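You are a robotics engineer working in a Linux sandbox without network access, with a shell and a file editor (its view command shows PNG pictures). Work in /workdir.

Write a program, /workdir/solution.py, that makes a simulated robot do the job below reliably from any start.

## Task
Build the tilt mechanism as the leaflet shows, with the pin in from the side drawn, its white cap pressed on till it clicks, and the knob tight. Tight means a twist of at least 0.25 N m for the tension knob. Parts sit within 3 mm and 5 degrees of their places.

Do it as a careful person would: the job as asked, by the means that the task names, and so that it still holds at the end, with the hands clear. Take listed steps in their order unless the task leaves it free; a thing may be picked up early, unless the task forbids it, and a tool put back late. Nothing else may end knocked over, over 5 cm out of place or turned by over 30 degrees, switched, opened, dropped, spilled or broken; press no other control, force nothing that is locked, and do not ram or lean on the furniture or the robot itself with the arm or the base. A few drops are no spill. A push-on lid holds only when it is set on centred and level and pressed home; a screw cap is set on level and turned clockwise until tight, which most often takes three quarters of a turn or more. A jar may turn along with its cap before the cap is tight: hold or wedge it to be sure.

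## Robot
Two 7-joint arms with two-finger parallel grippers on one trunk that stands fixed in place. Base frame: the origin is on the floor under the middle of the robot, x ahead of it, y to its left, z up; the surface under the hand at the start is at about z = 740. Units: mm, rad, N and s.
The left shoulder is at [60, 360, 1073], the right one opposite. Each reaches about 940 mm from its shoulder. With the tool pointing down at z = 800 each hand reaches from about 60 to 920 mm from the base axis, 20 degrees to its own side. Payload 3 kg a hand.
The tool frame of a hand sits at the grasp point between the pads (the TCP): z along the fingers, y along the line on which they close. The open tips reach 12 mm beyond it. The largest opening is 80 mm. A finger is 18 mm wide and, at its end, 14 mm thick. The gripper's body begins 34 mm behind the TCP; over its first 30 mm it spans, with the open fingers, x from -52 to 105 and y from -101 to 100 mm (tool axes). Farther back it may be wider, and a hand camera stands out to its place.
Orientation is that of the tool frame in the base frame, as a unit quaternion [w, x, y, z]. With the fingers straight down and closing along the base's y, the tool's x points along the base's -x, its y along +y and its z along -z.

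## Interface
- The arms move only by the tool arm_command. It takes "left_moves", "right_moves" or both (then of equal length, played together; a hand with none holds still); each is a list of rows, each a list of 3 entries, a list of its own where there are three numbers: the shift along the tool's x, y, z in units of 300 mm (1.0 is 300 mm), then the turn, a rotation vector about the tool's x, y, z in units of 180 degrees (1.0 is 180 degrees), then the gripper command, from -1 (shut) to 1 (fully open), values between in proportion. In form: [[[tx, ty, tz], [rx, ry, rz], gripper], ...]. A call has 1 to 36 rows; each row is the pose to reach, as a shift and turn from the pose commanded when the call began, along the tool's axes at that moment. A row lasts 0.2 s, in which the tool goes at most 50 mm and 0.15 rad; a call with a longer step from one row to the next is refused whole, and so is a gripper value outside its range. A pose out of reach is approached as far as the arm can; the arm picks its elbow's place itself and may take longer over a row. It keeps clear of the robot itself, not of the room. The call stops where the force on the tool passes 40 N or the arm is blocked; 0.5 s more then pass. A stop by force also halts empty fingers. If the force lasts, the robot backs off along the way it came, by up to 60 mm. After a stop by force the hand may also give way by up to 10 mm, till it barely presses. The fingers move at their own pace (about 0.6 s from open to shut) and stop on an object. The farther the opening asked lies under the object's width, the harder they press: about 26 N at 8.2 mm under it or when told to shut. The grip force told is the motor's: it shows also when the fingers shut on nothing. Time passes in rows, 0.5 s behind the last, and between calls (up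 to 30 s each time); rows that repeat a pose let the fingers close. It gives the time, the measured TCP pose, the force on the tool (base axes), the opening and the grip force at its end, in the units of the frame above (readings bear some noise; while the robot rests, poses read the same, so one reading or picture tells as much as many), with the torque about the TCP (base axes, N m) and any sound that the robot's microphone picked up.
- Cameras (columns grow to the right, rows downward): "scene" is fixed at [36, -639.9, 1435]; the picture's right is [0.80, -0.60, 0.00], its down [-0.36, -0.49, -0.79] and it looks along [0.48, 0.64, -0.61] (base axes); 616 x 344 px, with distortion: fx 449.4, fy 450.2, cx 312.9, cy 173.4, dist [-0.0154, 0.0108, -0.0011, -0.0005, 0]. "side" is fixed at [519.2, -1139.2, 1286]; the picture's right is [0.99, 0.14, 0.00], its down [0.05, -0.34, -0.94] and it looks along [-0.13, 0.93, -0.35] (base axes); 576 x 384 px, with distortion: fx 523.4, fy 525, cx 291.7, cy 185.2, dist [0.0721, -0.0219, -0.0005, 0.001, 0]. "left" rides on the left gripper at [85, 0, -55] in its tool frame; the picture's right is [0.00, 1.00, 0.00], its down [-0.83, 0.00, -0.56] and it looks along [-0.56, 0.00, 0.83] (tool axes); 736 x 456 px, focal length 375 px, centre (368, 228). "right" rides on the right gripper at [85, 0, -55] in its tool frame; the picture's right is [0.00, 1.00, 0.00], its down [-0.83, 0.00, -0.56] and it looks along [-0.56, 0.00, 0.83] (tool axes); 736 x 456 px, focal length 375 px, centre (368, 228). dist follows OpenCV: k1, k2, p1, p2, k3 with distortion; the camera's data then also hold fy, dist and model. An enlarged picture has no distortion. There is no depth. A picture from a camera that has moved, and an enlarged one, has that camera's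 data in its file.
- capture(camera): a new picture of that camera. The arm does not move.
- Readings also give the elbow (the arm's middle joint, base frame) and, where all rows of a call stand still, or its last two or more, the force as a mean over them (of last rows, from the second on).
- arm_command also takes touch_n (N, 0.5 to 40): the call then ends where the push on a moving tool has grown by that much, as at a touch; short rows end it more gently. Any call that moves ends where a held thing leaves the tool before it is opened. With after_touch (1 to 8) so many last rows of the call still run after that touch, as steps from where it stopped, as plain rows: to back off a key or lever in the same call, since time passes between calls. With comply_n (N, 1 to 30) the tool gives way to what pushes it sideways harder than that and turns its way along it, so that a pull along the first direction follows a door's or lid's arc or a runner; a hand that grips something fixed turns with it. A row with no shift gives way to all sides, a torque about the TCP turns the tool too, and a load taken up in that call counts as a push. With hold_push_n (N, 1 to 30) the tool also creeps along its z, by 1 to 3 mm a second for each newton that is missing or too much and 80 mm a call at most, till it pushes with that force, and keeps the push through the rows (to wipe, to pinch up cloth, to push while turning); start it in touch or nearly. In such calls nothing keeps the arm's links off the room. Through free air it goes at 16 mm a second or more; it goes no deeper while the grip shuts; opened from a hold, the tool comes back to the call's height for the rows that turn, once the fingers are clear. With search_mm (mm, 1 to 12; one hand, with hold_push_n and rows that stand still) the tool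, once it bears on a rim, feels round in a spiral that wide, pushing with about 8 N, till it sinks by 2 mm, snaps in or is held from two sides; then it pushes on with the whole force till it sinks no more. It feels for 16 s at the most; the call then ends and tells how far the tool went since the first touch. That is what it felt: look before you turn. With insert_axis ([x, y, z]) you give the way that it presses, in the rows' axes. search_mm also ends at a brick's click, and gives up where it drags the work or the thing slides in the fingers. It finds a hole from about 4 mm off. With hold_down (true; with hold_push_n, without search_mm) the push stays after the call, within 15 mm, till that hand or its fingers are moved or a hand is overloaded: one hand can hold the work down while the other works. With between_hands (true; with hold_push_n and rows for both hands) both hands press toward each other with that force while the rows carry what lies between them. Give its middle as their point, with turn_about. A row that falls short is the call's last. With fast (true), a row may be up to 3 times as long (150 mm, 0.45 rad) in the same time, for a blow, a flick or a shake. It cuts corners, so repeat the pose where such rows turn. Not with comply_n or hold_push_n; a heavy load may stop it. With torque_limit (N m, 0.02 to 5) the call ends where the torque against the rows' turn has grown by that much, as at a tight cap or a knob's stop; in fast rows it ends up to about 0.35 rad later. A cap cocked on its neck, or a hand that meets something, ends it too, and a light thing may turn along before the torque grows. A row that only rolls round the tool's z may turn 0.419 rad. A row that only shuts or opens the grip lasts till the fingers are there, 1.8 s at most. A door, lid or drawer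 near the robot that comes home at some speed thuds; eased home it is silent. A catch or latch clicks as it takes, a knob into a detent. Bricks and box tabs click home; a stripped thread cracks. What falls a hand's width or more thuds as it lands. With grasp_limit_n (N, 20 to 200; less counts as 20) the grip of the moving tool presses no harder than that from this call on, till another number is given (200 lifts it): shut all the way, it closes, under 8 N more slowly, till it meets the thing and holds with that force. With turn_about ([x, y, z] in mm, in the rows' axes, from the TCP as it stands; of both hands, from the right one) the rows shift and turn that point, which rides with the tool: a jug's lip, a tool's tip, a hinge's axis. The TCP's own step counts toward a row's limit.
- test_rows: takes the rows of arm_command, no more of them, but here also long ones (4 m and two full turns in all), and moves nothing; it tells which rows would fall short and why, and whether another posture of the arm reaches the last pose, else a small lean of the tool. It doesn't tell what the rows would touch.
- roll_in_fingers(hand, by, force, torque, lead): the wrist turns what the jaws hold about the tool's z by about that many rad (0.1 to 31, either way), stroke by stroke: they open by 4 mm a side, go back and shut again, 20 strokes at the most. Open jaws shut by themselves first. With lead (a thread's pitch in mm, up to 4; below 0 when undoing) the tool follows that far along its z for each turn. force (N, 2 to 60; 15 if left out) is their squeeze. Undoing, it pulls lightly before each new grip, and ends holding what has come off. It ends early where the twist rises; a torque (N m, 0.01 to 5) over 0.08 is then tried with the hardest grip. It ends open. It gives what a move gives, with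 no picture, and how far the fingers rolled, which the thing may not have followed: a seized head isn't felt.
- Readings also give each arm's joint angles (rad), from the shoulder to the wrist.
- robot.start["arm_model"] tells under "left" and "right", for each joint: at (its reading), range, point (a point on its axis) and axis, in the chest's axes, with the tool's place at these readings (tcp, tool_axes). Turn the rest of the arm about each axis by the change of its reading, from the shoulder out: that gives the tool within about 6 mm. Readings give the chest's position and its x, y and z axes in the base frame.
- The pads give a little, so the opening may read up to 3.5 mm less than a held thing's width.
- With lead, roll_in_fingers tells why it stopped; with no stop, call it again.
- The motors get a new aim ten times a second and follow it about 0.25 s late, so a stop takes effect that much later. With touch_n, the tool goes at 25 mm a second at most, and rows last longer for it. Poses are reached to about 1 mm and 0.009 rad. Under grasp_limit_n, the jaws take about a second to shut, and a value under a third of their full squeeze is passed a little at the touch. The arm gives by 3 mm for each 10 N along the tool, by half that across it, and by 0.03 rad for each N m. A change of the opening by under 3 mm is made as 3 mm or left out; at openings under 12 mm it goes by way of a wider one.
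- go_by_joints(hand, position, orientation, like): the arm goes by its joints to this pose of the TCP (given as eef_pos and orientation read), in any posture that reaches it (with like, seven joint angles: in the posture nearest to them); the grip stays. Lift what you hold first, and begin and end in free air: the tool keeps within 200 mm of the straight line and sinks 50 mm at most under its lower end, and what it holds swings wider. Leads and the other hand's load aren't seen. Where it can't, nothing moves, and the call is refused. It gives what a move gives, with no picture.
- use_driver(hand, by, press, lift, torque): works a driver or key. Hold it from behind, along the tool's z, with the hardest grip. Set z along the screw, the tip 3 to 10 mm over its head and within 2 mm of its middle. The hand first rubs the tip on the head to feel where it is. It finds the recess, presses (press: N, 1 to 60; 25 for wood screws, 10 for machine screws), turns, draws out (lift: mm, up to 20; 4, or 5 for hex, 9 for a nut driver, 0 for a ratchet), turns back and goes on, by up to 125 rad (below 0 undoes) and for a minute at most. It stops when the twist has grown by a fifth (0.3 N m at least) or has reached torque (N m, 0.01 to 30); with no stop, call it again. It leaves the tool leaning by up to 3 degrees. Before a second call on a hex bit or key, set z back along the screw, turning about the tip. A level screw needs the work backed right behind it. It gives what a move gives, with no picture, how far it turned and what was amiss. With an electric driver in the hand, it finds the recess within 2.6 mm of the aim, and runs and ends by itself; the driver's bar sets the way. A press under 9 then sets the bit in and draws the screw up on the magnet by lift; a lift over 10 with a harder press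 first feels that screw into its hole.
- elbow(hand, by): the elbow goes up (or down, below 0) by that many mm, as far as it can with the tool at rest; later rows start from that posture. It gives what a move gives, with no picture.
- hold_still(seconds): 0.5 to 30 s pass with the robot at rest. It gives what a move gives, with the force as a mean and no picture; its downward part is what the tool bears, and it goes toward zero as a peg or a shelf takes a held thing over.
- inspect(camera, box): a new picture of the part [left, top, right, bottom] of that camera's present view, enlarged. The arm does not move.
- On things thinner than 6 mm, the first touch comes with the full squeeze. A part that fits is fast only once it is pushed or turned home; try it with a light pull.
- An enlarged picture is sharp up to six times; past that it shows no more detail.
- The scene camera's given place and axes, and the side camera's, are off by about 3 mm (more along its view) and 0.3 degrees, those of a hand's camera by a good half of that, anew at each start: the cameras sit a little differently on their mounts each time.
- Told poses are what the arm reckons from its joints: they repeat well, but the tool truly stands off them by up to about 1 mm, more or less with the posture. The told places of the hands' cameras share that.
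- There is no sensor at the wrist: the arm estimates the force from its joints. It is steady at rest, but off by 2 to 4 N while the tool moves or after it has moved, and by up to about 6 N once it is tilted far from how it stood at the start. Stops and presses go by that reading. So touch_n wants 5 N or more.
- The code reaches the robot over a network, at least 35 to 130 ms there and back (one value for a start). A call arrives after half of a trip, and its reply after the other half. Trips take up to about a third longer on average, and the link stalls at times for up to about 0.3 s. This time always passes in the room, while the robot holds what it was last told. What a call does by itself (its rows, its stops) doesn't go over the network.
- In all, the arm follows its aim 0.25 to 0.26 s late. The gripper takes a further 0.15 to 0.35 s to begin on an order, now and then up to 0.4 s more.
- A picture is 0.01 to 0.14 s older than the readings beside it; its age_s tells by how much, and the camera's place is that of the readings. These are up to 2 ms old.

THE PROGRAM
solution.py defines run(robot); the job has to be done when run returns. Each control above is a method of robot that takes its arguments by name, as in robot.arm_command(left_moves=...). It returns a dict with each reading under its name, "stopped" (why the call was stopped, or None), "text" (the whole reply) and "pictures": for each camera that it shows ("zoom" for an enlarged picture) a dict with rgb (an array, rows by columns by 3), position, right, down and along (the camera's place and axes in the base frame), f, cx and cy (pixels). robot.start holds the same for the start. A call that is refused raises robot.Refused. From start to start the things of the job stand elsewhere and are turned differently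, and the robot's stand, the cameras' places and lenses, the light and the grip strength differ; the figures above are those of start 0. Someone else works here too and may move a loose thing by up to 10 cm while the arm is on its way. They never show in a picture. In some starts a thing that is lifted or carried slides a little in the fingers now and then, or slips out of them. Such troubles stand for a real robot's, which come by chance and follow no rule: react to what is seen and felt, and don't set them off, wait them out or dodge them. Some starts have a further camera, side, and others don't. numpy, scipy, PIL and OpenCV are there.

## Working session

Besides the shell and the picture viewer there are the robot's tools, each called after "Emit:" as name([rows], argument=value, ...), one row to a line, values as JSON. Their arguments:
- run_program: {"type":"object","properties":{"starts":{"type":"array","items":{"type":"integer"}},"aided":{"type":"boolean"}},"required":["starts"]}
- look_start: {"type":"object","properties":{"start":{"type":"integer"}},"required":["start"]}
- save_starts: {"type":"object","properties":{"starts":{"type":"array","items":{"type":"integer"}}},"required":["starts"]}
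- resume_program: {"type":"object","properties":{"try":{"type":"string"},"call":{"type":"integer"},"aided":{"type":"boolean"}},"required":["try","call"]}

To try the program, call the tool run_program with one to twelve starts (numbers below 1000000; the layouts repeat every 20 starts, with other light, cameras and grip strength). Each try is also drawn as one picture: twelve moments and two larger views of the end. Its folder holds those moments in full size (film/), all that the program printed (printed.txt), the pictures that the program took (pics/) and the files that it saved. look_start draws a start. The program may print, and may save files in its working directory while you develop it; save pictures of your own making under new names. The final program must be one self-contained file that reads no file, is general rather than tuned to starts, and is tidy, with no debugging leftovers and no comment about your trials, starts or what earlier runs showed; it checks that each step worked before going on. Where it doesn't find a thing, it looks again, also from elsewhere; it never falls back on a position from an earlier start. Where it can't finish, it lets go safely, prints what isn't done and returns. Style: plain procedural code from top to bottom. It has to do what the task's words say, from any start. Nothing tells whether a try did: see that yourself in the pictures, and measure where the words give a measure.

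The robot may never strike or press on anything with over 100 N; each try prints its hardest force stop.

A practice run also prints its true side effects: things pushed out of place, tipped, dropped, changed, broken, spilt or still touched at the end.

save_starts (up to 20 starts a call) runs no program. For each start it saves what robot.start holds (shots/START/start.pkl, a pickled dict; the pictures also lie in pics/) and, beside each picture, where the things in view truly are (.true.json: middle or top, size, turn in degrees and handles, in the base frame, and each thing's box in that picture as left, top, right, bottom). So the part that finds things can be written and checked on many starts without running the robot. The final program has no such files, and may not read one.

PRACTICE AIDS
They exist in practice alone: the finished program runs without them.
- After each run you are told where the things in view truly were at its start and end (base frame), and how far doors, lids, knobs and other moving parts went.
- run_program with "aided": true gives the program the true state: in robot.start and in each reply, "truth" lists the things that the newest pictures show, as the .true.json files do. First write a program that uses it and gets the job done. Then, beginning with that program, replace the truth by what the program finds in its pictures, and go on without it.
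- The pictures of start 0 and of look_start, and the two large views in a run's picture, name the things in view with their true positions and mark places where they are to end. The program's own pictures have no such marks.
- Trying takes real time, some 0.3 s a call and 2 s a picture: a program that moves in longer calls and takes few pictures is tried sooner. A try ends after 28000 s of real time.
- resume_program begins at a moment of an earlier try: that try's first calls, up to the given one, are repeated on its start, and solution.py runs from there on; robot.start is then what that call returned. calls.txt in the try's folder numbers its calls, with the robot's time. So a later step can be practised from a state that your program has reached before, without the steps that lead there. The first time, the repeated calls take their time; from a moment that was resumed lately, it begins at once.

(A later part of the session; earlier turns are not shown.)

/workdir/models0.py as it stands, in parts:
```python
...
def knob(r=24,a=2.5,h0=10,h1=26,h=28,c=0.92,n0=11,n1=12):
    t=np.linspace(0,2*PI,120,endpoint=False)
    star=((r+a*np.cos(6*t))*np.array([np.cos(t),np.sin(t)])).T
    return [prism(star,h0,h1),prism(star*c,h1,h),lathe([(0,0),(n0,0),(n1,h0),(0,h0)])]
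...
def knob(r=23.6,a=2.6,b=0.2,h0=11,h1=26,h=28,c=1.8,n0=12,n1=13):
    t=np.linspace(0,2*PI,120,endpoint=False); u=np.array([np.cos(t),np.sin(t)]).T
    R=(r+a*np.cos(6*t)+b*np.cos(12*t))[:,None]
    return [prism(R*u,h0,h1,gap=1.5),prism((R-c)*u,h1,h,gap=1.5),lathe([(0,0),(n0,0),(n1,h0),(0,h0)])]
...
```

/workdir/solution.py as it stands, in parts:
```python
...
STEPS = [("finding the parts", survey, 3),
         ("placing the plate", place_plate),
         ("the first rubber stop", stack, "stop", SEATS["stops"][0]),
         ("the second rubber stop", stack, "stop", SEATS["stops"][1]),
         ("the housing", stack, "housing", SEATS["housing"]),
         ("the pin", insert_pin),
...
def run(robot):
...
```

```bash
cd /workdir && grep -ohE "hardest at [0-9]+ N" runs/0[3-5]*/log.txt runs/0[3-5]*/calls.txt 2>/dev/null | sort | uniq -c; for d in runs/030* runs/031* runs/032* runs/033* runs/047* runs/052*; do awk -v d=$d '/^=====/{s=$0} /passed its limit/ && /^      \[/{print d, substr(s,7,18), substr($0,7,60), ($0 ~ /grasp_limit/ ? "JAWS":"")}' $d/log.txt; done | cut -c1-170; tail -3 runs/052_start466/calls.txt | cut -c1-200; sed -n 61p runs/052_start466/calls.txt | cut -c1-600
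```

```text
   5561 hardest at 40 N
    196 hardest at 49 N
     65 hardest at 50 N
runs/030_start304 placing the plate  [44 t=39] l 5 [573.1 102.6 777. ] yaw -0 F [-1.1 -1.2  0.3]  
runs/030_start307 the knob after cal [382 t=623] r 6 [672.6  93.9 853.4] yaw 53 F [ 0.4  4.9 -4.1 
runs/030_start307 the knob after cal [462 t=715] r hold_still [680.   96.  853.6] yaw 65 F [-3.7  
runs/030_start309 the knob after cal [512 t=717] r 6 [644.7  93.9 833.8] yaw 54 F [-1.   1.4  1.4 
runs/031_start45 placing the plate  [40 t=37] l 2 [674.6  40.6 776.4] yaw -173 F [-2.1  3.1  0.1 JAWS
runs/032_start313 placing the plate  [42 t=35] l 2 [580.4 -38.4 775.7] yaw -84 F [-4.9  5.1  5.4] JAWS
runs/032_start313 placing the plate  [43 t=36] l 1 [582.  -37.2 777.5] yaw -84 F [ 3.6 -0.7 -1.3] 
runs/032_start314 the pin after call [150 t=178] l 11 [595.2 364.8 775.1] yaw -90 F [1.6 0.7 0.5] 
runs/032_start314 the pin after call [153 t=181] l 10 [595.3 364.  774.9] yaw -89 F [-0.7  0.3  1 
runs/032_start314 the pin after call [156 t=184] l 10 [595.4 363.7 774.9] yaw -88 F [-0.5  0.6  1 
runs/032_start314 the pin after call [159 t=187] l 10 [595.1 359.2 775.2] yaw -88 F [-8.9 -1.9  0 
runs/032_start326 placing the plate  [66 t=69] l 9 [474.8 -62.4 776.1] yaw 0 F [-0.2 -0.5 -8. ] M 
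runs/033_start352 placing the plate  [38 t=34] l 2 [695.3 105.2 775.8] yaw -89 F [-2.4  0.7  0.9] JAWS
runs/052_start466 placing the plate  [61 t=61] r 2 [496.4 -61.4 776. ] yaw -180 F [0.2 0.5 0.4] M JAWS
runs/052_start471 placing the plate  [43 t=34] r 2 [467.5  69.  776. ] yaw 83 F [3.4 2.7 0.5] Mz  JAWS
421 655.8 s arm_command
422 656.5 s arm_command
423 659.7 s arm_command
61 61.2 s arm_command
```

```bash
cd /workdir && grep -lE "crack" runs/0[3-5]*/log.txt | head; grep -ohE "heard[^|]*" runs/052*/log.txt | cut -c1-80 | sort | uniq -c | sort -rn | head
```

```text
     20 heard: snap
      4 heard: snap 
```

Emit:
run_program(starts=[476,477,478,479,480,481,482,483,484,485,486,487])

```text
start 476: the program ran to its end; ended at 600 s after 400 calls; force stops 0; side effects: none; picture: runs/053_start476/film.png
truly, at the start (base frame, mm): seat plate middle [640.0, -104.0, 791.0], turned 172.0 degrees; rubber stop middle [518.0, -62.0, 745.0], turned -173.0 degrees; rubber stop middle [726.0, 79.0, 745.0], turned -10.0 degrees; rocker housing middle [737.0, 198.0, 770.0], turned 13.0 degrees; pivot pin middle [644.0, 252.0, 770.0], turned 0.0 degrees; spring cup middle [612.0, -351.0, 745.0], turned 90.0 degrees; tilt spring middle [496.0, -360.0, 760.0], turned 141.0 degrees; spring cover middle [849.0, -379.0, 753.0], turned -69.0 degrees; pin cap middle [557.0, -240.0, 769.0], turned 180.0 degrees; tension knob middle [793.0, -224.0, 754.0], turned 159.0 degrees
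truly, at the end (base frame, mm): seat plate middle [647.0, -30.0, 791.0], turned -91.0 degrees; rubber stop middle [726.0, -31.0, 752.0], turned 170.0 degrees; rubber stop middle [581.0, -28.0, 752.0], turned -11.0 degrees; rocker housing middle [653.0, -29.0, 787.0], turned -91.0 degrees; pivot pin middle [647.0, -29.0, 770.0], turned -1.0 degrees; spring cup middle [697.0, -30.0, 790.0], turned 118.0 degrees; tilt spring middle [697.0, -31.0, 808.0], turned 148.0 degrees; spring cover middle [698.0, -30.0, 817.0], turned -41.0 degrees; pin cap middle [646.0, -70.0, 770.0], turned 179.0 degrees; tension knob middle [697.0, -31.0, 845.0], turned -30.0 degrees
The tilt mechanism is built.

start 477: the program ran to its end; ended at 650 s after 409 calls; force stops 0; side effects: none; picture: runs/053_start477/film.png
truly, at the start (base frame, mm): seat plate middle [591.0, 142.0, 791.0], turned -178.0 degrees; rubber stop middle [495.0, 381.0, 745.0], turned 14.0 degrees; rubber stop middle [724.0, 396.0, 745.0], turned 51.0 degrees; rocker housing middle [636.0, 291.0, 770.0], turned -91.0 degrees; pivot pin middle [595.0, 402.0, 770.0], turned 0.0 degrees; spring cup middle [606.0, -145.0, 745.0], turned -138.0 degrees; tilt spring middle [759.0, -154.0, 760.0], turned 19.0 degrees; spring cover middle [482.0, -236.0, 753.0], turned 155.0 degrees; pin cap middle [507.0, -90.0, 769.0], turned 180.0 degrees; tension knob middle [451.0, 17.0, 754.0], turned 82.0 degrees
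truly, at the end (base frame, mm): seat plate middle [610.0, 73.0, 791.0], turned -90.0 degrees; rubber stop middle [690.0, 73.0, 752.0], turned 44.0 degrees; rubber stop middle [544.0, 74.0, 752.0], turned 21.0 degrees; rocker housing middle [617.0, 73.0, 787.0], turned -91.0 degrees; pivot pin middle [610.0, 74.0, 770.0], turned 0.0 degrees; spring cup middle [660.0, 72.0, 790.0], turned -143.0 degrees; tilt spring middle [660.0, 72.0, 808.0], turned 16.0 degrees; spring cover middle [659.0, 73.0, 817.0], turned 172.0 degrees; pin cap middle [610.0, 34.0, 770.0], turned 180.0 degrees; tension knob middle [660.0, 73.0, 845.0], turned -132.0 degrees
the cup: the cup has slipped out of the fingers
the cup: the cup has slipped out of the fingers
The tilt mechanism is built.

start 478: the program ran to its end; ended at 597 s after 375 calls; force stops 0; side effects: none; picture: runs/053_start478/film.png
truly, at the start (base frame, mm): seat plate middle [635.0, 117.0, 791.0], turned 90.0 degrees; rubber stop middle [614.0, -2.0, 745.0], turned 148.0 degrees; rubber stop middle [650.0, 344.0, 745.0], turned 145.0 degrees; rocker housing middle [743.0, 402.0, 770.0], turned -9.0 degrees; pivot pin middle [595.0, 452.0, 770.0], turned 0.0 degrees; spring cup middle [643.0, -133.0, 745.0], turned 148.0 degrees; tilt spring middle [466.0, 6.0, 760.0], turned -159.0 degrees; spring cover middle [746.0, -159.0, 753.0], turned -75.0 degrees; pin cap middle [507.0, -40.0, 769.0], turned 180.0 degrees; tension knob middle [546.0, -174.0, 754.0], turned -85.0 degrees; leaflet middle [927.0, 64.0, 873.0], turned -95.0 degrees
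truly, at the end (base frame, mm): seat plate middle [574.0, 123.0, 791.0], turned -89.0 degrees; rubber stop middle [508.0, 123.0, 752.0], turned 120.0 degrees; rubber stop middle [653.0, 123.0, 752.0], turned 174.0 degrees; rocker housing middle [581.0, 123.0, 787.0], turned -90.0 degrees; pivot pin middle [574.0, 124.0, 770.0], turned 0.0 degrees; spring cup middle [625.0, 123.0, 790.0], turned 150.0 degrees; tilt spring middle [624.0, 123.0, 808.0], turned -111.0 degrees; spring cover middle [623.0, 123.0, 817.0], turned -45.0 degrees; pin cap middle [574.0, 83.0, 770.0], turned -180.0 degrees; tension knob middle [624.0, 123.0, 845.0], turned 52.0 degrees
placing the plate: the plate has slipped out of the fingers
the cup: the cup is not under the hand
The tilt mechanism is built.

start 479: the program ran to its end; ended at 660 s after 435 calls; force stops 1, the hardest at 40 N; side effects: none; picture: runs/053_start479/film.png
truly, at the start (base frame, mm): seat plate middle [655.0, 209.0, 791.0], turned -136.0 degrees; rubber stop middle [746.0, 504.0, 745.0], turned -25.0 degrees; rubber stop middle [705.0, 394.0, 745.0], turned 30.0 degrees; rocker housing middle [473.0, 226.0, 770.0], turned 174.0 degrees; pivot pin middle [595.0, 452.0, 770.0], turned 0.0 degrees; spring cup middle [523.0, -158.0, 745.0], turned 123.0 degrees; tilt spring middle [591.0, -65.0, 760.0], turned -50.0 degrees; spring cover middle [754.0, -216.0, 753.0], turned 17.0 degrees; pin cap middle [507.0, -40.0, 769.0], turned 180.0 degrees; tension knob middle [656.0, -66.0, 754.0], turned 3.0 degrees
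truly, at the end (base frame, mm): seat plate middle [615.0, 80.0, 791.0], turned -91.0 degrees; rocker housing middle [622.0, 79.0, 787.0], turned -91.0 degrees; pivot pin middle [615.0, 81.0, 770.0], turned 179.0 degrees; spring cup middle [665.0, 79.0, 790.0], turned 118.0 degrees; tilt spring middle [665.0, 79.0, 808.0], turned -29.0 degrees; spring cover middle [665.0, 79.0, 817.0], turned 31.0 degrees; pin cap middle [615.0, 40.0, 770.0], turned 179.0 degrees; tension knob middle [665.0, 79.0, 845.0], turned 107.0 degrees
placing the plate: the plate has slipped out of the fingers
the pin: the pin has slipped out of the fingers
the cup: the cup is not under the hand
The tilt mechanism is built.

start 480: the program ran to its end; ended at 680 s after 406 calls; force stops 0; side effects: none; picture: runs/053_start480/film.png
truly, at the start (base frame, mm): seat plate middle [492.0, 1.0, 791.0], turned -99.0 degrees; rubber stop middle [307.0, -68.0, 745.0], turned 96.0 degrees; rubber stop middle [265.0, 106.0, 745.0], turned 160.0 degrees; rocker housing middle [405.0, 204.0, 770.0], turned 107.0 degrees; pivot pin middle [445.0, 352.0, 770.0], turned 0.0 degrees; spring cup middle [404.0, -213.0, 745.0], turned 73.0 degrees; tilt spring middle [482.0, -213.0, 760.0], turned 103.0 degrees; spring cover middle [559.0, -184.0, 753.0], turned -147.0 degrees; pin cap middle [357.0, -140.0, 769.0], turned 180.0 degrees; tension knob middle [453.0, -303.0, 754.0], turned 151.0 degrees; leaflet middle [733.0, 51.0, 873.0], turned -90.0 degrees; folding rule middle [845.0, 460.0, 757.0], turned -80.0 degrees
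truly, at the end (base frame, mm): seat plate middle [490.0, 39.0, 791.0], turned -90.0 degrees; rubber stop middle [570.0, 39.0, 752.0], turned 19.0 degrees; rubber stop middle [424.0, 40.0, 752.0], turned 144.0 degrees; rocker housing middle [496.0, 39.0, 787.0], turned -91.0 degrees; pivot pin middle [491.0, 40.0, 770.0], turned -1.0 degrees; spring cup middle [540.0, 39.0, 790.0], turned 72.0 degrees; tilt spring middle [539.0, 39.0, 808.0], turned 98.0 degrees; spring cover middle [540.0, 39.0, 817.0], turned -118.0 degrees; pin cap middle [490.0, 0.0, 770.0], turned 179.0 degrees; tension knob middle [540.0, 39.0, 845.0], turned -83.0 degrees; masking tape middle [825.0, -390.0, 752.0], turned -90.0 degrees; folding rule middle [845.0, 460.0, 757.0], turned -80.0 degrees
The tilt mechanism is built.

start 481: the program ran to its end; ended at 546 s after 352 calls; force stops 0; side effects: none; picture: runs/053_start481/film.png
truly, at the start (base frame, mm): seat plate middle [518.0, 115.0, 791.0], turned 14.0 degrees; rubber stop middle [432.0, 471.0, 745.0], turned -79.0 degrees; rubber stop middle [460.0, 373.0, 745.0], turned -99.0 degrees; rocker housing middle [688.0, 368.0, 770.0], turned 28.0 degrees; pivot pin middle [544.0, 402.0, 770.0], turned 0.0 degrees; spring cup middle [529.0, -71.0, 745.0], turned -143.0 degrees; tilt spring middle [402.0, -84.0, 760.0], turned 25.0 degrees; spring cover middle [540.0, -257.0, 753.0], turned 57.0 degrees; pin cap middle [457.0, -90.0, 769.0], turned 180.0 degrees; tension knob middle [631.0, -118.0, 754.0], turned -170.0 degrees; leaflet middle [870.0, -1.0, 873.0], turned -90.0 degrees
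truly, at the end (base frame, mm): seat plate middle [592.0, 91.0, 791.0], turned -90.0 degrees; rubber stop middle [671.0, 92.0, 752.0], turned -65.0 degrees; rubber stop middle [526.0, 92.0, 752.0], turned -146.0 degrees; rocker housing middle [599.0, 91.0, 787.0], turned -91.0 degrees; pivot pin middle [592.0, 93.0, 770.0], turned 0.0 degrees; spring cup middle [642.0, 92.0, 790.0], turned -114.0 degrees; tilt spring middle [641.0, 92.0, 808.0], turned 65.0 degrees; spring cover middle [642.0, 92.0, 817.0], turned 86.0 degrees; pin cap middle [592.0, 52.0, 770.0], turned 180.0 degrees; tension knob middle [642.0, 91.0, 845.0], turned -11.0 degrees
The tilt mechanism is built.

start 482: the program ran to its end; ended at 592 s after 380 calls; force stops 0; side effects: none; picture: runs/053_start482/film.png
truly, at the start (base frame, mm): seat plate middle [726.0, 155.0, 791.0], turned 139.0 degrees; rubber stop middle [497.0, 99.0, 745.0], turned -119.0 degrees; rubber stop middle [481.0, 187.0, 745.0], turned 85.0 degrees; rocker housing middle [532.0, 461.0, 770.0], turned 89.0 degrees; pivot pin middle [645.0, 452.0, 770.0], turned 0.0 degrees; spring cup middle [588.0, -168.0, 745.0], turned 51.0 degrees; tilt spring middle [660.0, -127.0, 760.0], turned 156.0 degrees; spring cover middle [772.0, -203.0, 753.0], turned 126.0 degrees; pin cap middle [557.0, -40.0, 769.0], turned 180.0 degrees; tension knob middle [750.0, -59.0, 754.0], turned 34.0 degrees
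truly, at the end (base frame, mm): seat plate middle [630.0, 78.0, 791.0], turned -90.0 degrees; rubber stop middle [564.0, 79.0, 752.0], turned -165.0 degrees; rubber stop middle [709.0, 78.0, 752.0], turned 160.0 degrees; rocker housing middle [636.0, 78.0, 787.0], turned -91.0 degrees; pivot pin middle [630.0, 79.0, 770.0], turned 0.0 degrees; spring cup middle [680.0, 78.0, 790.0], turned 62.0 degrees; tilt spring middle [680.0, 78.0, 808.0], turned 141.0 degrees; spring cover middle [680.0, 79.0, 817.0], turned 140.0 degrees; pin cap middle [630.0, 39.0, 770.0], turned 180.0 degrees; tension knob middle [680.0, 78.0, 845.0], turned 152.0 degrees
The tilt mechanism is built.

start 483: the program ran to its end; ended at 622 s after 389 calls; force stops 0; side effects: none; picture: runs/053_start483/film.png
truly, at the start (base frame, mm): seat plate middle [585.0, 72.0, 791.0], turned -1.0 degrees; rubber stop middle [474.0, 86.0, 745.0], turned -68.0 degrees; rubber stop middle [499.0, 255.0, 745.0], turned 161.0 degrees; rocker housing middle [713.0, 359.0, 770.0], turned -150.0 degrees; pivot pin middle [595.0, 352.0, 770.0], turned 0.0 degrees; spring cup middle [594.0, -132.0, 745.0], turned -74.0 degrees; tilt spring middle [688.0, -101.0, 760.0], turned 147.0 degrees; spring cover middle [718.0, -166.0, 753.0], turned 88.0 degrees; pin cap middle [507.0, -140.0, 769.0], turned 180.0 degrees; tension knob middle [585.0, -239.0, 754.0], turned 11.0 degrees
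truly, at the end (base frame, mm): seat plate middle [634.0, 41.0, 791.0], turned -90.0 degrees; rubber stop middle [568.0, 42.0, 752.0], turned -67.0 degrees; rubber stop middle [714.0, 41.0, 752.0], turned -138.0 degrees; rocker housing middle [640.0, 41.0, 787.0], turned -90.0 degrees; pivot pin middle [634.0, 42.0, 770.0], turned 0.0 degrees; spring cup middle [684.0, 41.0, 790.0], turned -74.0 degrees; tilt spring middle [685.0, 40.0, 808.0], turned 133.0 degrees; spring cover middle [684.0, 41.0, 817.0], turned 103.0 degrees; pin cap middle [635.0, 2.0, 770.0], turned -180.0 degrees; tension knob middle [684.0, 41.0, 845.0], turned 169.0 degrees
placing the plate: the plate has slipped out of the fingers
The tilt mechanism is built.

start 484: the program ran to its end; ended at 633 s after 413 calls; force stops 0; side effects: none; picture: runs/053_start484/film.png
truly, at the start (base frame, mm): seat plate middle [545.0, 152.0, 791.0], turned -54.0 degrees; rubber stop middle [552.0, 305.0, 745.0], turned 141.0 degrees; rubber stop middle [467.0, 323.0, 745.0], turned -180.0 degrees; rocker housing middle [724.0, 412.0, 770.0], turned -38.0 degrees; pivot pin middle [594.0, 452.0, 770.0], turned 0.0 degrees; spring cup middle [699.0, -73.0, 745.0], turned -109.0 degrees; tilt spring middle [596.0, -103.0, 760.0], turned 123.0 degrees; spring cover middle [723.0, -178.0, 753.0], turned 172.0 degrees; pin cap middle [507.0, -40.0, 769.0], turned 180.0 degrees; tension knob middle [549.0, -256.0, 754.0], turned -159.0 degrees; leaflet middle [892.0, 4.0, 873.0], turned -92.0 degrees
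truly, at the end (base frame, mm): seat plate middle [592.0, 97.0, 791.0], turned -90.0 degrees; rubber stop middle [526.0, 96.0, 752.0], turned 117.0 degrees; rubber stop middle [671.0, 97.0, 752.0], turned -135.0 degrees; rocker housing middle [597.0, 98.0, 787.0], turned -90.0 degrees; pivot pin middle [591.0, 98.0, 770.0], turned 0.0 degrees; spring cup middle [642.0, 96.0, 790.0], turned -115.0 degrees; tilt spring middle [642.0, 97.0, 808.0], turned 114.0 degrees; spring cover middle [642.0, 97.0, 817.0], turned -157.0 degrees; pin cap middle [591.0, 57.0, 770.0], turned -180.0 degrees; tension knob middle [642.0, 97.0, 845.0], turned -28.0 degrees
the second rubber stop: the stop has slipped out of the fingers
The tilt mechanism is built.

start 485: the program ran to its end; ended at 621 s after 394 calls; force stops 0; side effects: none; picture: runs/053_start485/film.png
truly, at the start (base frame, mm): seat plate middle [658.0, 39.0, 791.0], turned 98.0 degrees; rubber stop middle [436.0, 306.0, 745.0], turned 129.0 degrees; rubber stop middle [466.0, 449.0, 745.0], turned 84.0 degrees; rocker housing middle [724.0, 258.0, 770.0], turned -138.0 degrees; pivot pin middle [595.0, 352.0, 770.0], turned 0.0 degrees; spring cup middle [466.0, -83.0, 745.0], turned 25.0 degrees; tilt spring middle [459.0, 20.0, 760.0], turned -5.0 degrees; spring cover middle [762.0, -245.0, 753.0], turned 45.0 degrees; pin cap middle [507.0, -140.0, 769.0], turned 180.0 degrees; tension knob middle [670.0, -152.0, 754.0], turned 172.0 degrees
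truly, at the end (base frame, mm): seat plate middle [634.0, 39.0, 791.0], turned -90.0 degrees; rubber stop middle [713.0, 39.0, 752.0], turned 172.0 degrees; rubber stop middle [567.0, 40.0, 752.0], turned -68.0 degrees; rocker housing middle [639.0, 39.0, 787.0], turned -91.0 degrees; pivot pin middle [634.0, 40.0, 770.0], turned 0.0 degrees; spring cup middle [684.0, 40.0, 790.0], turned 40.0 degrees; tilt spring middle [683.0, 40.0, 808.0], turned 60.0 degrees; spring cover middle [684.0, 39.0, 817.0], turned 60.0 degrees; pin cap middle [634.0, 0.0, 770.0], turned -180.0 degrees; tension knob middle [684.0, 39.0, 845.0], turned -70.0 degrees
The tilt mechanism is built.

start 486: the program ran to its end; ended at 770 s after 476 calls; force stops 0; side effects: none; picture: runs/053_start486/film.png
truly, at the start (base frame, mm): seat plate middle [421.0, -86.0, 791.0], turned -122.0 degrees; rubber stop middle [531.0, 292.0, 745.0], turned -7.0 degrees; rubber stop middle [372.0, 167.0, 745.0], turned -29.0 degrees; rocker housing middle [495.0, 132.0, 770.0], turned -105.0 degrees; pivot pin middle [444.0, 252.0, 770.0], turned 0.0 degrees; spring cup middle [509.0, -306.0, 745.0], turned -158.0 degrees; tilt spring middle [310.0, -278.0, 760.0], turned 174.0 degrees; spring cover middle [602.0, -218.0, 753.0], turned -93.0 degrees; pin cap middle [357.0, -240.0, 769.0], turned 180.0 degrees; tension knob middle [497.0, -385.0, 754.0], turned -140.0 degrees; leaflet middle [782.0, -44.0, 873.0], turned -102.0 degrees
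truly, at the end (base frame, mm): seat plate middle [493.0, -60.0, 791.0], turned -91.0 degrees; rubber stop middle [571.0, -61.0, 752.0], turned 37.0 degrees; rubber stop middle [427.0, -58.0, 752.0], turned -76.0 degrees; rocker housing middle [499.0, -59.0, 787.0], turned -91.0 degrees; pivot pin middle [492.0, -59.0, 770.0], turned -1.0 degrees; spring cup middle [542.0, -61.0, 790.0], turned -129.0 degrees; tilt spring middle [542.0, -61.0, 808.0], turned 102.0 degrees; spring cover middle [542.0, -60.0, 817.0], turned -64.0 degrees; pin cap middle [492.0, -99.0, 770.0], turned 179.0 degrees; tension knob middle [543.0, -61.0, 845.0], turned -31.0 degrees; masking tape middle [825.0, -490.0, 752.0], turned -90.0 degrees; folding rule middle [845.0, 360.0, 757.0], turned -80.0 degrees
the knob: the knob has slipped out of the fingers
the knob: the knob has slipped out of the fingers
The tilt mechanism is built.

start 487: the program ran to its end; ended at 570 s after 363 calls; force stops 0; side effects: none; picture: runs/053_start487/film.png
truly, at the start (base frame, mm): seat plate middle [707.0, 149.0, 791.0], turned 75.0 degrees; rubber stop middle [704.0, 441.0, 745.0], turned -51.0 degrees; rubber stop middle [487.0, 124.0, 745.0], turned -116.0 degrees; rocker housing middle [543.0, 406.0, 770.0], turned 32.0 degrees; pivot pin middle [644.0, 452.0, 770.0], turned 0.0 degrees; spring cup middle [630.0, -291.0, 745.0], turned -117.0 degrees; tilt spring middle [568.0, -117.0, 760.0], turned -108.0 degrees; spring cover middle [774.0, -59.0, 753.0], turned -67.0 degrees; pin cap middle [557.0, -40.0, 769.0], turned 180.0 degrees; tension knob middle [677.0, -128.0, 754.0], turned 69.0 degrees
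truly, at the end (base frame, mm): seat plate middle [626.0, 88.0, 791.0], turned -90.0 degrees; rubber stop middle [561.0, 89.0, 752.0], turned -94.0 degrees; rubber stop middle [705.0, 87.0, 752.0], turned -72.0 degrees; rocker housing middle [632.0, 88.0, 787.0], turned -91.0 degrees; pivot pin middle [626.0, 89.0, 770.0], turned 0.0 degrees; spring cup middle [676.0, 88.0, 790.0], turned 2.0 degrees; tilt spring middle [677.0, 87.0, 808.0], turned -123.0 degrees; spring cover middle [676.0, 88.0, 817.0], turned -53.0 degrees; pin cap middle [626.0, 48.0, 770.0], turned 180.0 degrees; tension knob middle [676.0, 88.0, 845.0], turned -131.0 degrees
The tilt mechanism is built.
```

```bash
cd /workdir && grep -nE "see [0-9]+ . (stop|pin)|SETBACK|=====|passed its limit" runs/053_start479/log.txt | cut -c1-230 | head -70; ls runs/053_start479/film
```

```text
1:===== finding the parts after call 2
8:   see 003 l pin 0.89 0.89/322 0.54/319  at [593.6  480.75 769.09] yaw -89.7 moved [  64.75    0.4    -0.91   -0.41    0.   -179.7 ]   head 0.77/131
16:   see 011 l stop 0.93   at [745.29 504.68 739.91] yaw 0.0 moved [ 1.29 -0.32 -0.09 -0.   -0.07  0.  ]  
18:   see 013 l stop 0.88   at [704.25 394.06 739.71] yaw 0.0 moved [-0.75  0.06 -0.29 -0.01 -0.04  0.  ]  
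29:===== placing the plate after call 29
43:      [42 t=39] l 1 [645.6 219.6 799.3] yaw -46 F [-0.8 -2.4 -0.2] Mz -0.18 o 21.4 g 0.1 q [-0.07  0.61  0.29 -0.35] Ey 352  stops so far: 1, the hardest at 40 N | stopped in row 1 (left hand): the force on the tool passed its 
44:!!!!! SETBACK the plate has slipped out of the fingers
76:===== the first rubber stop after call 72
80:   see 023 l stop 0.92   at [704.9  392.99 740.07] yaw -0.0 moved [ 0.65 -1.07  0.35 -0.12  0.03 -0.  ]  
84:   see 024 l stop 0.92   at [704.89 393.43 740.04] yaw -0.0 moved [-0.01  0.44 -0.03 -0.03 -0.01  0.  ]  
92:   see 026 l stop 0.93   at [695.38  77.86 845.46] yaw 59.9 moved [-0.4  -1.09 -0.88 -0.19 -0.38  0.  ] [ 80.34  -0.09 102.48  -0.09  -0.39  59.7 ] 
96:   see 028 l stop 0.96   at [694.43  79.1  768.1 ] yaw 60.3 moved [ 0.62  0.16 -0.25  0.14 -0.09 -0.  ] [79.42  0.71 25.    0.05  0.18 60.05] 
102:   see 030 l stop 0.98   at [693.19  78.1  747.07] yaw 60.4 moved [-0.24  0.7   0.1  -0.2   0.07 -0.  ] [78.28  0.14  4.1  -0.22 -0.04 60.14] 
103:===== the second rubber stop after call 97
107:   see 031 l stop 0.91   at [746.68 503.88 740.18] yaw 0.0 moved [ 1.39 -0.8   0.26 -0.05 -0.   -0.  ]  
111:   see 032 l stop 0.96   at [746.47 503.69 740.24] yaw -0.0 moved [-0.21 -0.2   0.06 -0.04  0.01  0.  ]  
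120:   see 034 l stop 0.99   at [548.66  75.61 797.95] yaw -44.9 moved [ 1.02 -0.28  0.42 -0.15  0.09 -0.  ] [-66.11  -2.12  54.6   -0.27   0.02 -45.08] 
124:   see 036 l stop 0.98   at [548.23  77.91 767.97] yaw -44.9 moved [-0.39 -0.45 -0.28 -0.22 -0.14  0.  ] [-66.53  -0.13  24.46   0.07  -0.06 -45.08] 
132:   see 038 l stop 0.98   at [548.81  78.23 768.47] yaw -44.8 moved [-0.21  0.19  0.    0.15  0.24 -0.  ] [-66.06   0.08  25.03   0.32   0.58 -44.95] 
138:   see 040 l stop 0.97   at [549.24  78.21 747.32] yaw -44.8 moved [ 0.05  0.4  -0.06 -0.12 -0.05 -0.  ] [-65.68   0.25   3.94  -0.14   0.   -44.95] 
139:===== the housing after call 131
168:===== the pin after call 158
171:   see 049 l pin 0.91 0.91/300 0.37/305  at [594.36 479.4  769.71] yaw -89.6 moved [ 1.36  0.75  0.62  0.   -0.1   0.06]   head 0.92/163
175:   see 050 l pin 0.86   at [594.56 479.47 770.44] yaw -89.6 moved [-0.07  0.2   0.73  0.   -0.14 -0.02]   head 0.91/161
182:!!!!! SETBACK the pin has slipped out of the fingers
192:   see 051 l pin 0.91 0.91/321 0.54/319  at [593.9  482.42 769.23] yaw -89.8 moved [  66.42    0.1    -0.77   -0.38    0.   -179.81]   head 0.82/130
196:   see 052 l pin 0.91 0.91/298 0.37/306  at [595.24 481.29 769.89] yaw -89.8 moved [ 1.14  1.33  0.66  0.   -0.09  0.02]   head 0.92/163
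200:   see 053 l pin 0.85   at [595.22 481.46 770.16] yaw -89.8 moved [-0.18 -0.02  0.27 -0.   -0.13 -0.05]   head 0.93/161
209:   see 055 l pin 0.87   at [614.66 192.35 796.46] yaw -89.4 moved [ 0.31 -0.61  0.23 -0.   -0.18  0.24] [ -0.86 114.79  52.47  -0.04  -0.12 -89.55] 
213:   see 057 l pin 0.93   at [615.99 191.9  772.11] yaw -89.9 moved [-0.64  0.2  -0.26  0.    0.01  0.21] [  0.69 114.05  28.35  -0.07  -0.07 -90.06] 
226:   see 063 l pin 0.95   at [615.33 106.96 770.38] yaw -90.0 moved [ 0.21  0.25 -1.09  0.    0.15 -0.03] [  0.25  29.79  26.61   0.12   0.12 -90.04]  head 0.94/162
227:===== the cap after call 213
281:===== the cup after call 260
294:!!!!! SETBACK the cup is not under the hand
333:===== the spring after call 308
354:===== the cover after call 327
377:===== the knob after call 348
465:===== leaving after call 434
00_0s.png
01_23s.png
02_46s.png
03_83s.png
04_109s.png
05_142s.png
06_176s.png
07_223s.png
08_278s.png
09_388s.png
10_533s.png
11_660s.png
```

View /workdir/runs/053_start479/film.png

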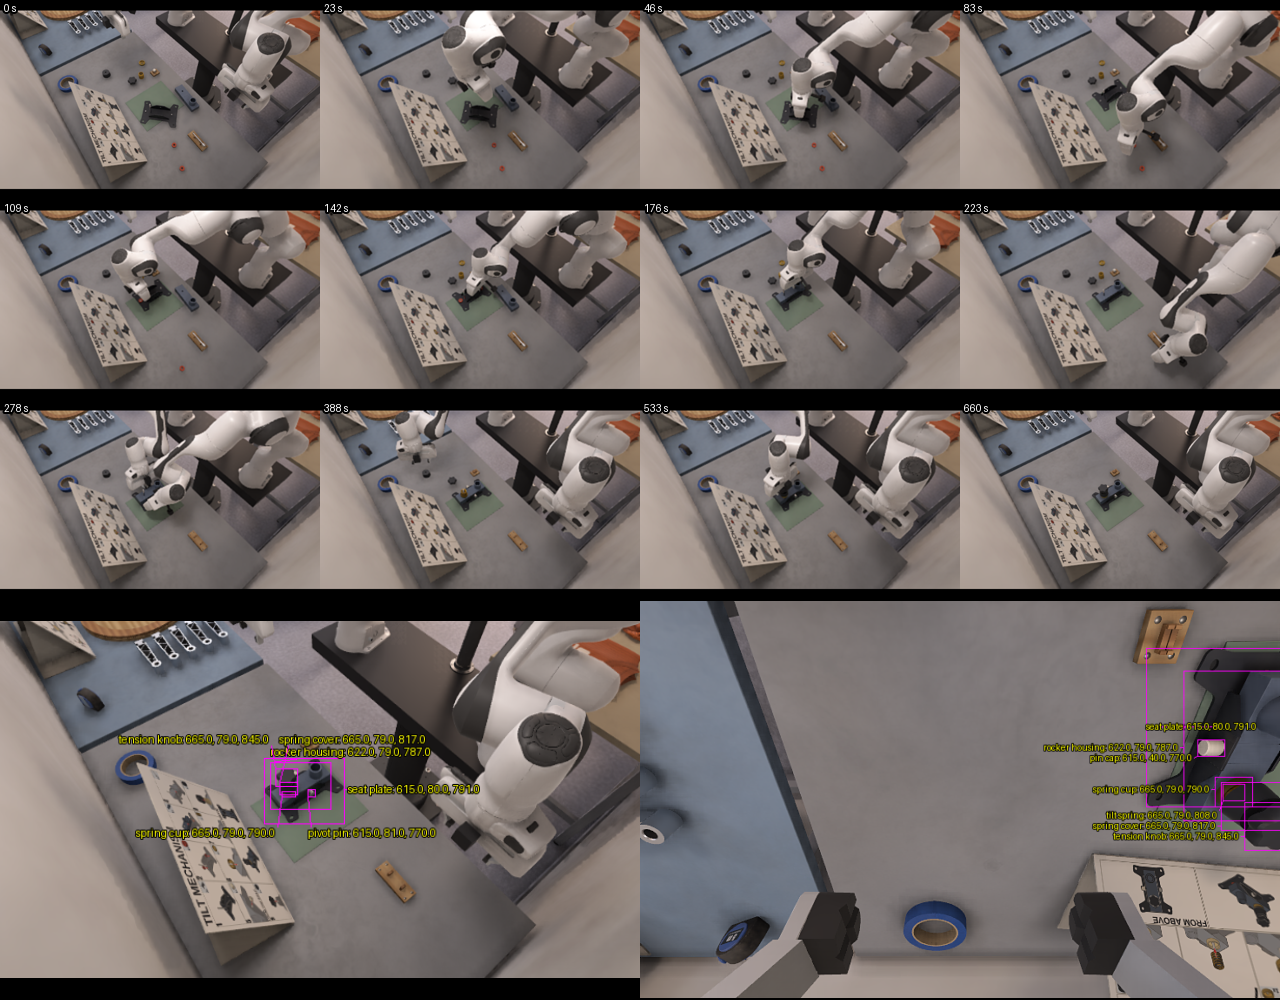

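```bash
cd /workdir && cat build.sh && ./build.sh && head -30 solution.py && awk 'length>120' solution.py; python -m pyflakes solution.py 2>&1 | head; grep -nE "open\(|pickle|imwrite|truth|start [0-9]|trial|debug|TODO" solution.py; python - <<'E'
import ast,re
src=open('/workdir/solution.py').read()
t=ast.parse(src)
names=[n.name for n in t.body if isinstance(n,(ast.FunctionDef,ast.ClassDef))]
for n in t.body:
    if isinstance(n,ast.Assign):
        for x in ast.walk(n.targets[0]):
            if isinstance(x,ast.Name): names.append(x.id)
print([n for n in names if len(re.findall(r'\b'+n+r'\b',src))<2])
print(len([n for n in t.body if isinstance(n,ast.FunctionDef)]), max((n.end_lineno-n.lineno,n.name) for n in t.body if isinstance(n,ast.FunctionDef)))
E
grep -nE "#" solution.py | grep -v -- "-----" | cut -c1-170
```

```text
#!/bin/bash
cd /workdir; cat p1_geom.py p2_parts.py p3_arm.py p4_find.py p5_job.py "$@" > solution.py; python -m py_compile solution.py && python -m pyflakes solution.py 2>/dev/null; wc -l solution.py
1807 solution.py
import re
from contextlib import suppress
from itertools import product
from types import SimpleNamespace

import cv2
import numpy as np
from scipy.spatial import cKDTree
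from scipy.spatial.transform import Rotation

PI = np.pi
YAWS = np.array([0, 1, -1, 2, -2, 3, -3, 4, -4, 5, -5, 6]) * PI / 6     # all round, the least turn first


# ---------------------------------------------------------------- poses (4 x 4, mm and rad)

def pose(at=(0, 0, 0), turn=(0, 0, 0)):
    T = np.eye(4)
    T[:3, :3] = cv2.Rodrigues(np.array(turn, float))[0]
    T[:3, 3] = at
    return T


def flat(x, y, z, yaw=0.0):
    return pose((x, y, z), (0, 0, yaw))


def inv(T):
    return np.linalg.inv(T)

python3.13: No module named pyflakes
[]
164 (35, 'pick_up')
12:YAWS = np.array([0, 1, -1, 2, -2, 3, -3, 4, -4, 5, -5, 6]) * PI / 6     # all round, the least turn first
150:    if "wire" in body:      # its two flanks, drawn toward the eye and so out of the tube that stands in for it
301:ACROSS = pose(turn=(PI / 2, 0, 0))              # a section drawn in x and z, extruded toward -y
302:LENGTHWISE = flat(0, 0, 0, PI / 2) @ ACROSS     # a section drawn in y and z, extruded toward x
303:ALONG = pose(turn=(0, PI / 2, 0))               # a turned body whose axis is x
352:CRADLES = {     # each a board with posts, in the frame of the part that lies on it
360:# Colours as log(red / green), log(blue / green) and log(brightness), against the bare table.
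372:LOOKS = {   # the pin and the cap are told by their wooden cradles
387:PIN_SLOPE, COVER_SLOPE = 0.07, 0.09      # how their axes slope when they lie on the ground
388:PITCHES = {     # how far a part that has fallen may lie tipped about its y
391:HUBS = dict(MIDDLES, pin=(-7, 0, 0), housing=(-45, 0, 47))      # the middle of what is gripped
416:# Where a part can be taken, however it lies: a point, its width there, and whether the jaws close on its ends.
421:SEATS = {   # in the plate's frame, whose x points to the bolt's end
432:SURELY_TIGHT = 0.6      # N m: the 0.25 that is asked for, and room for the error of the reading
633:CELL, CORNER, CELLS = 3.0, np.array([150.0, -650.0]), (334, 467)     # a grid over the table, x by y
635:              (530, 130, 0.2)]                                       # x, y to the hand's own side, tilt
1054:    doubt = 0.3 if held.name == "pin" else 0.1      # a pin that has tipped hides its shaft behind its head
1067:OVER_ALL = TABLE + MAT + BOLT_TOP + 27      # at this height an empty hand is clear of every part
1068:JAW_ROOM, TIGHT_ROOM = 14, 4                # the jaws open this much wider than a part; less where it is tight
1069:DETOUR = 9                                  # the cost of setting a part down on its way
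1176:    pitches = np.arange(-1, 3) * (PI if name in ("stop", "spring", *CRADLES) else 2 * PI)      # that count as upright
1177:    if name == "cover" and axis[2] < -0.7:      # too far for one turn of the hand: it is laid on its side first
1358:        set_jaws(hand, width + TIGHT_ROOM)      # the fingers pass over the lugs of a cradle, not beside them
1442:NUDGES = [(0, 0), (0, 0), (1, 0), (-1, 0), (0, 1), (0, -1)]      # mm off the aim, try after try
1572:    for kind, old in state.built:      # while the plate was lost, a part on it may have been taken for a loose one
```

```bash
cd /workdir && python - <<'E'
s=open('p1_geom.py').read()
head='''"""Builds the tilt mechanism: plate, two rubber stops, housing, pin, cap, cup, spring, cover and knob.

The hands' cameras find each part by its colour and outline, and measure it by fitting its edges: on the table, in the
fingers and in its seat. A step that does not work raises Setback and is tried again. STEPS and run() are at the end.
"""
'''
open('p1_geom.py','w').write(head+s)
E
./build.sh && awk 'length>120' solution.py; cp solution.py final_054.py; cp p?_*.py bak7/
```

```text
1812 solution.py
```

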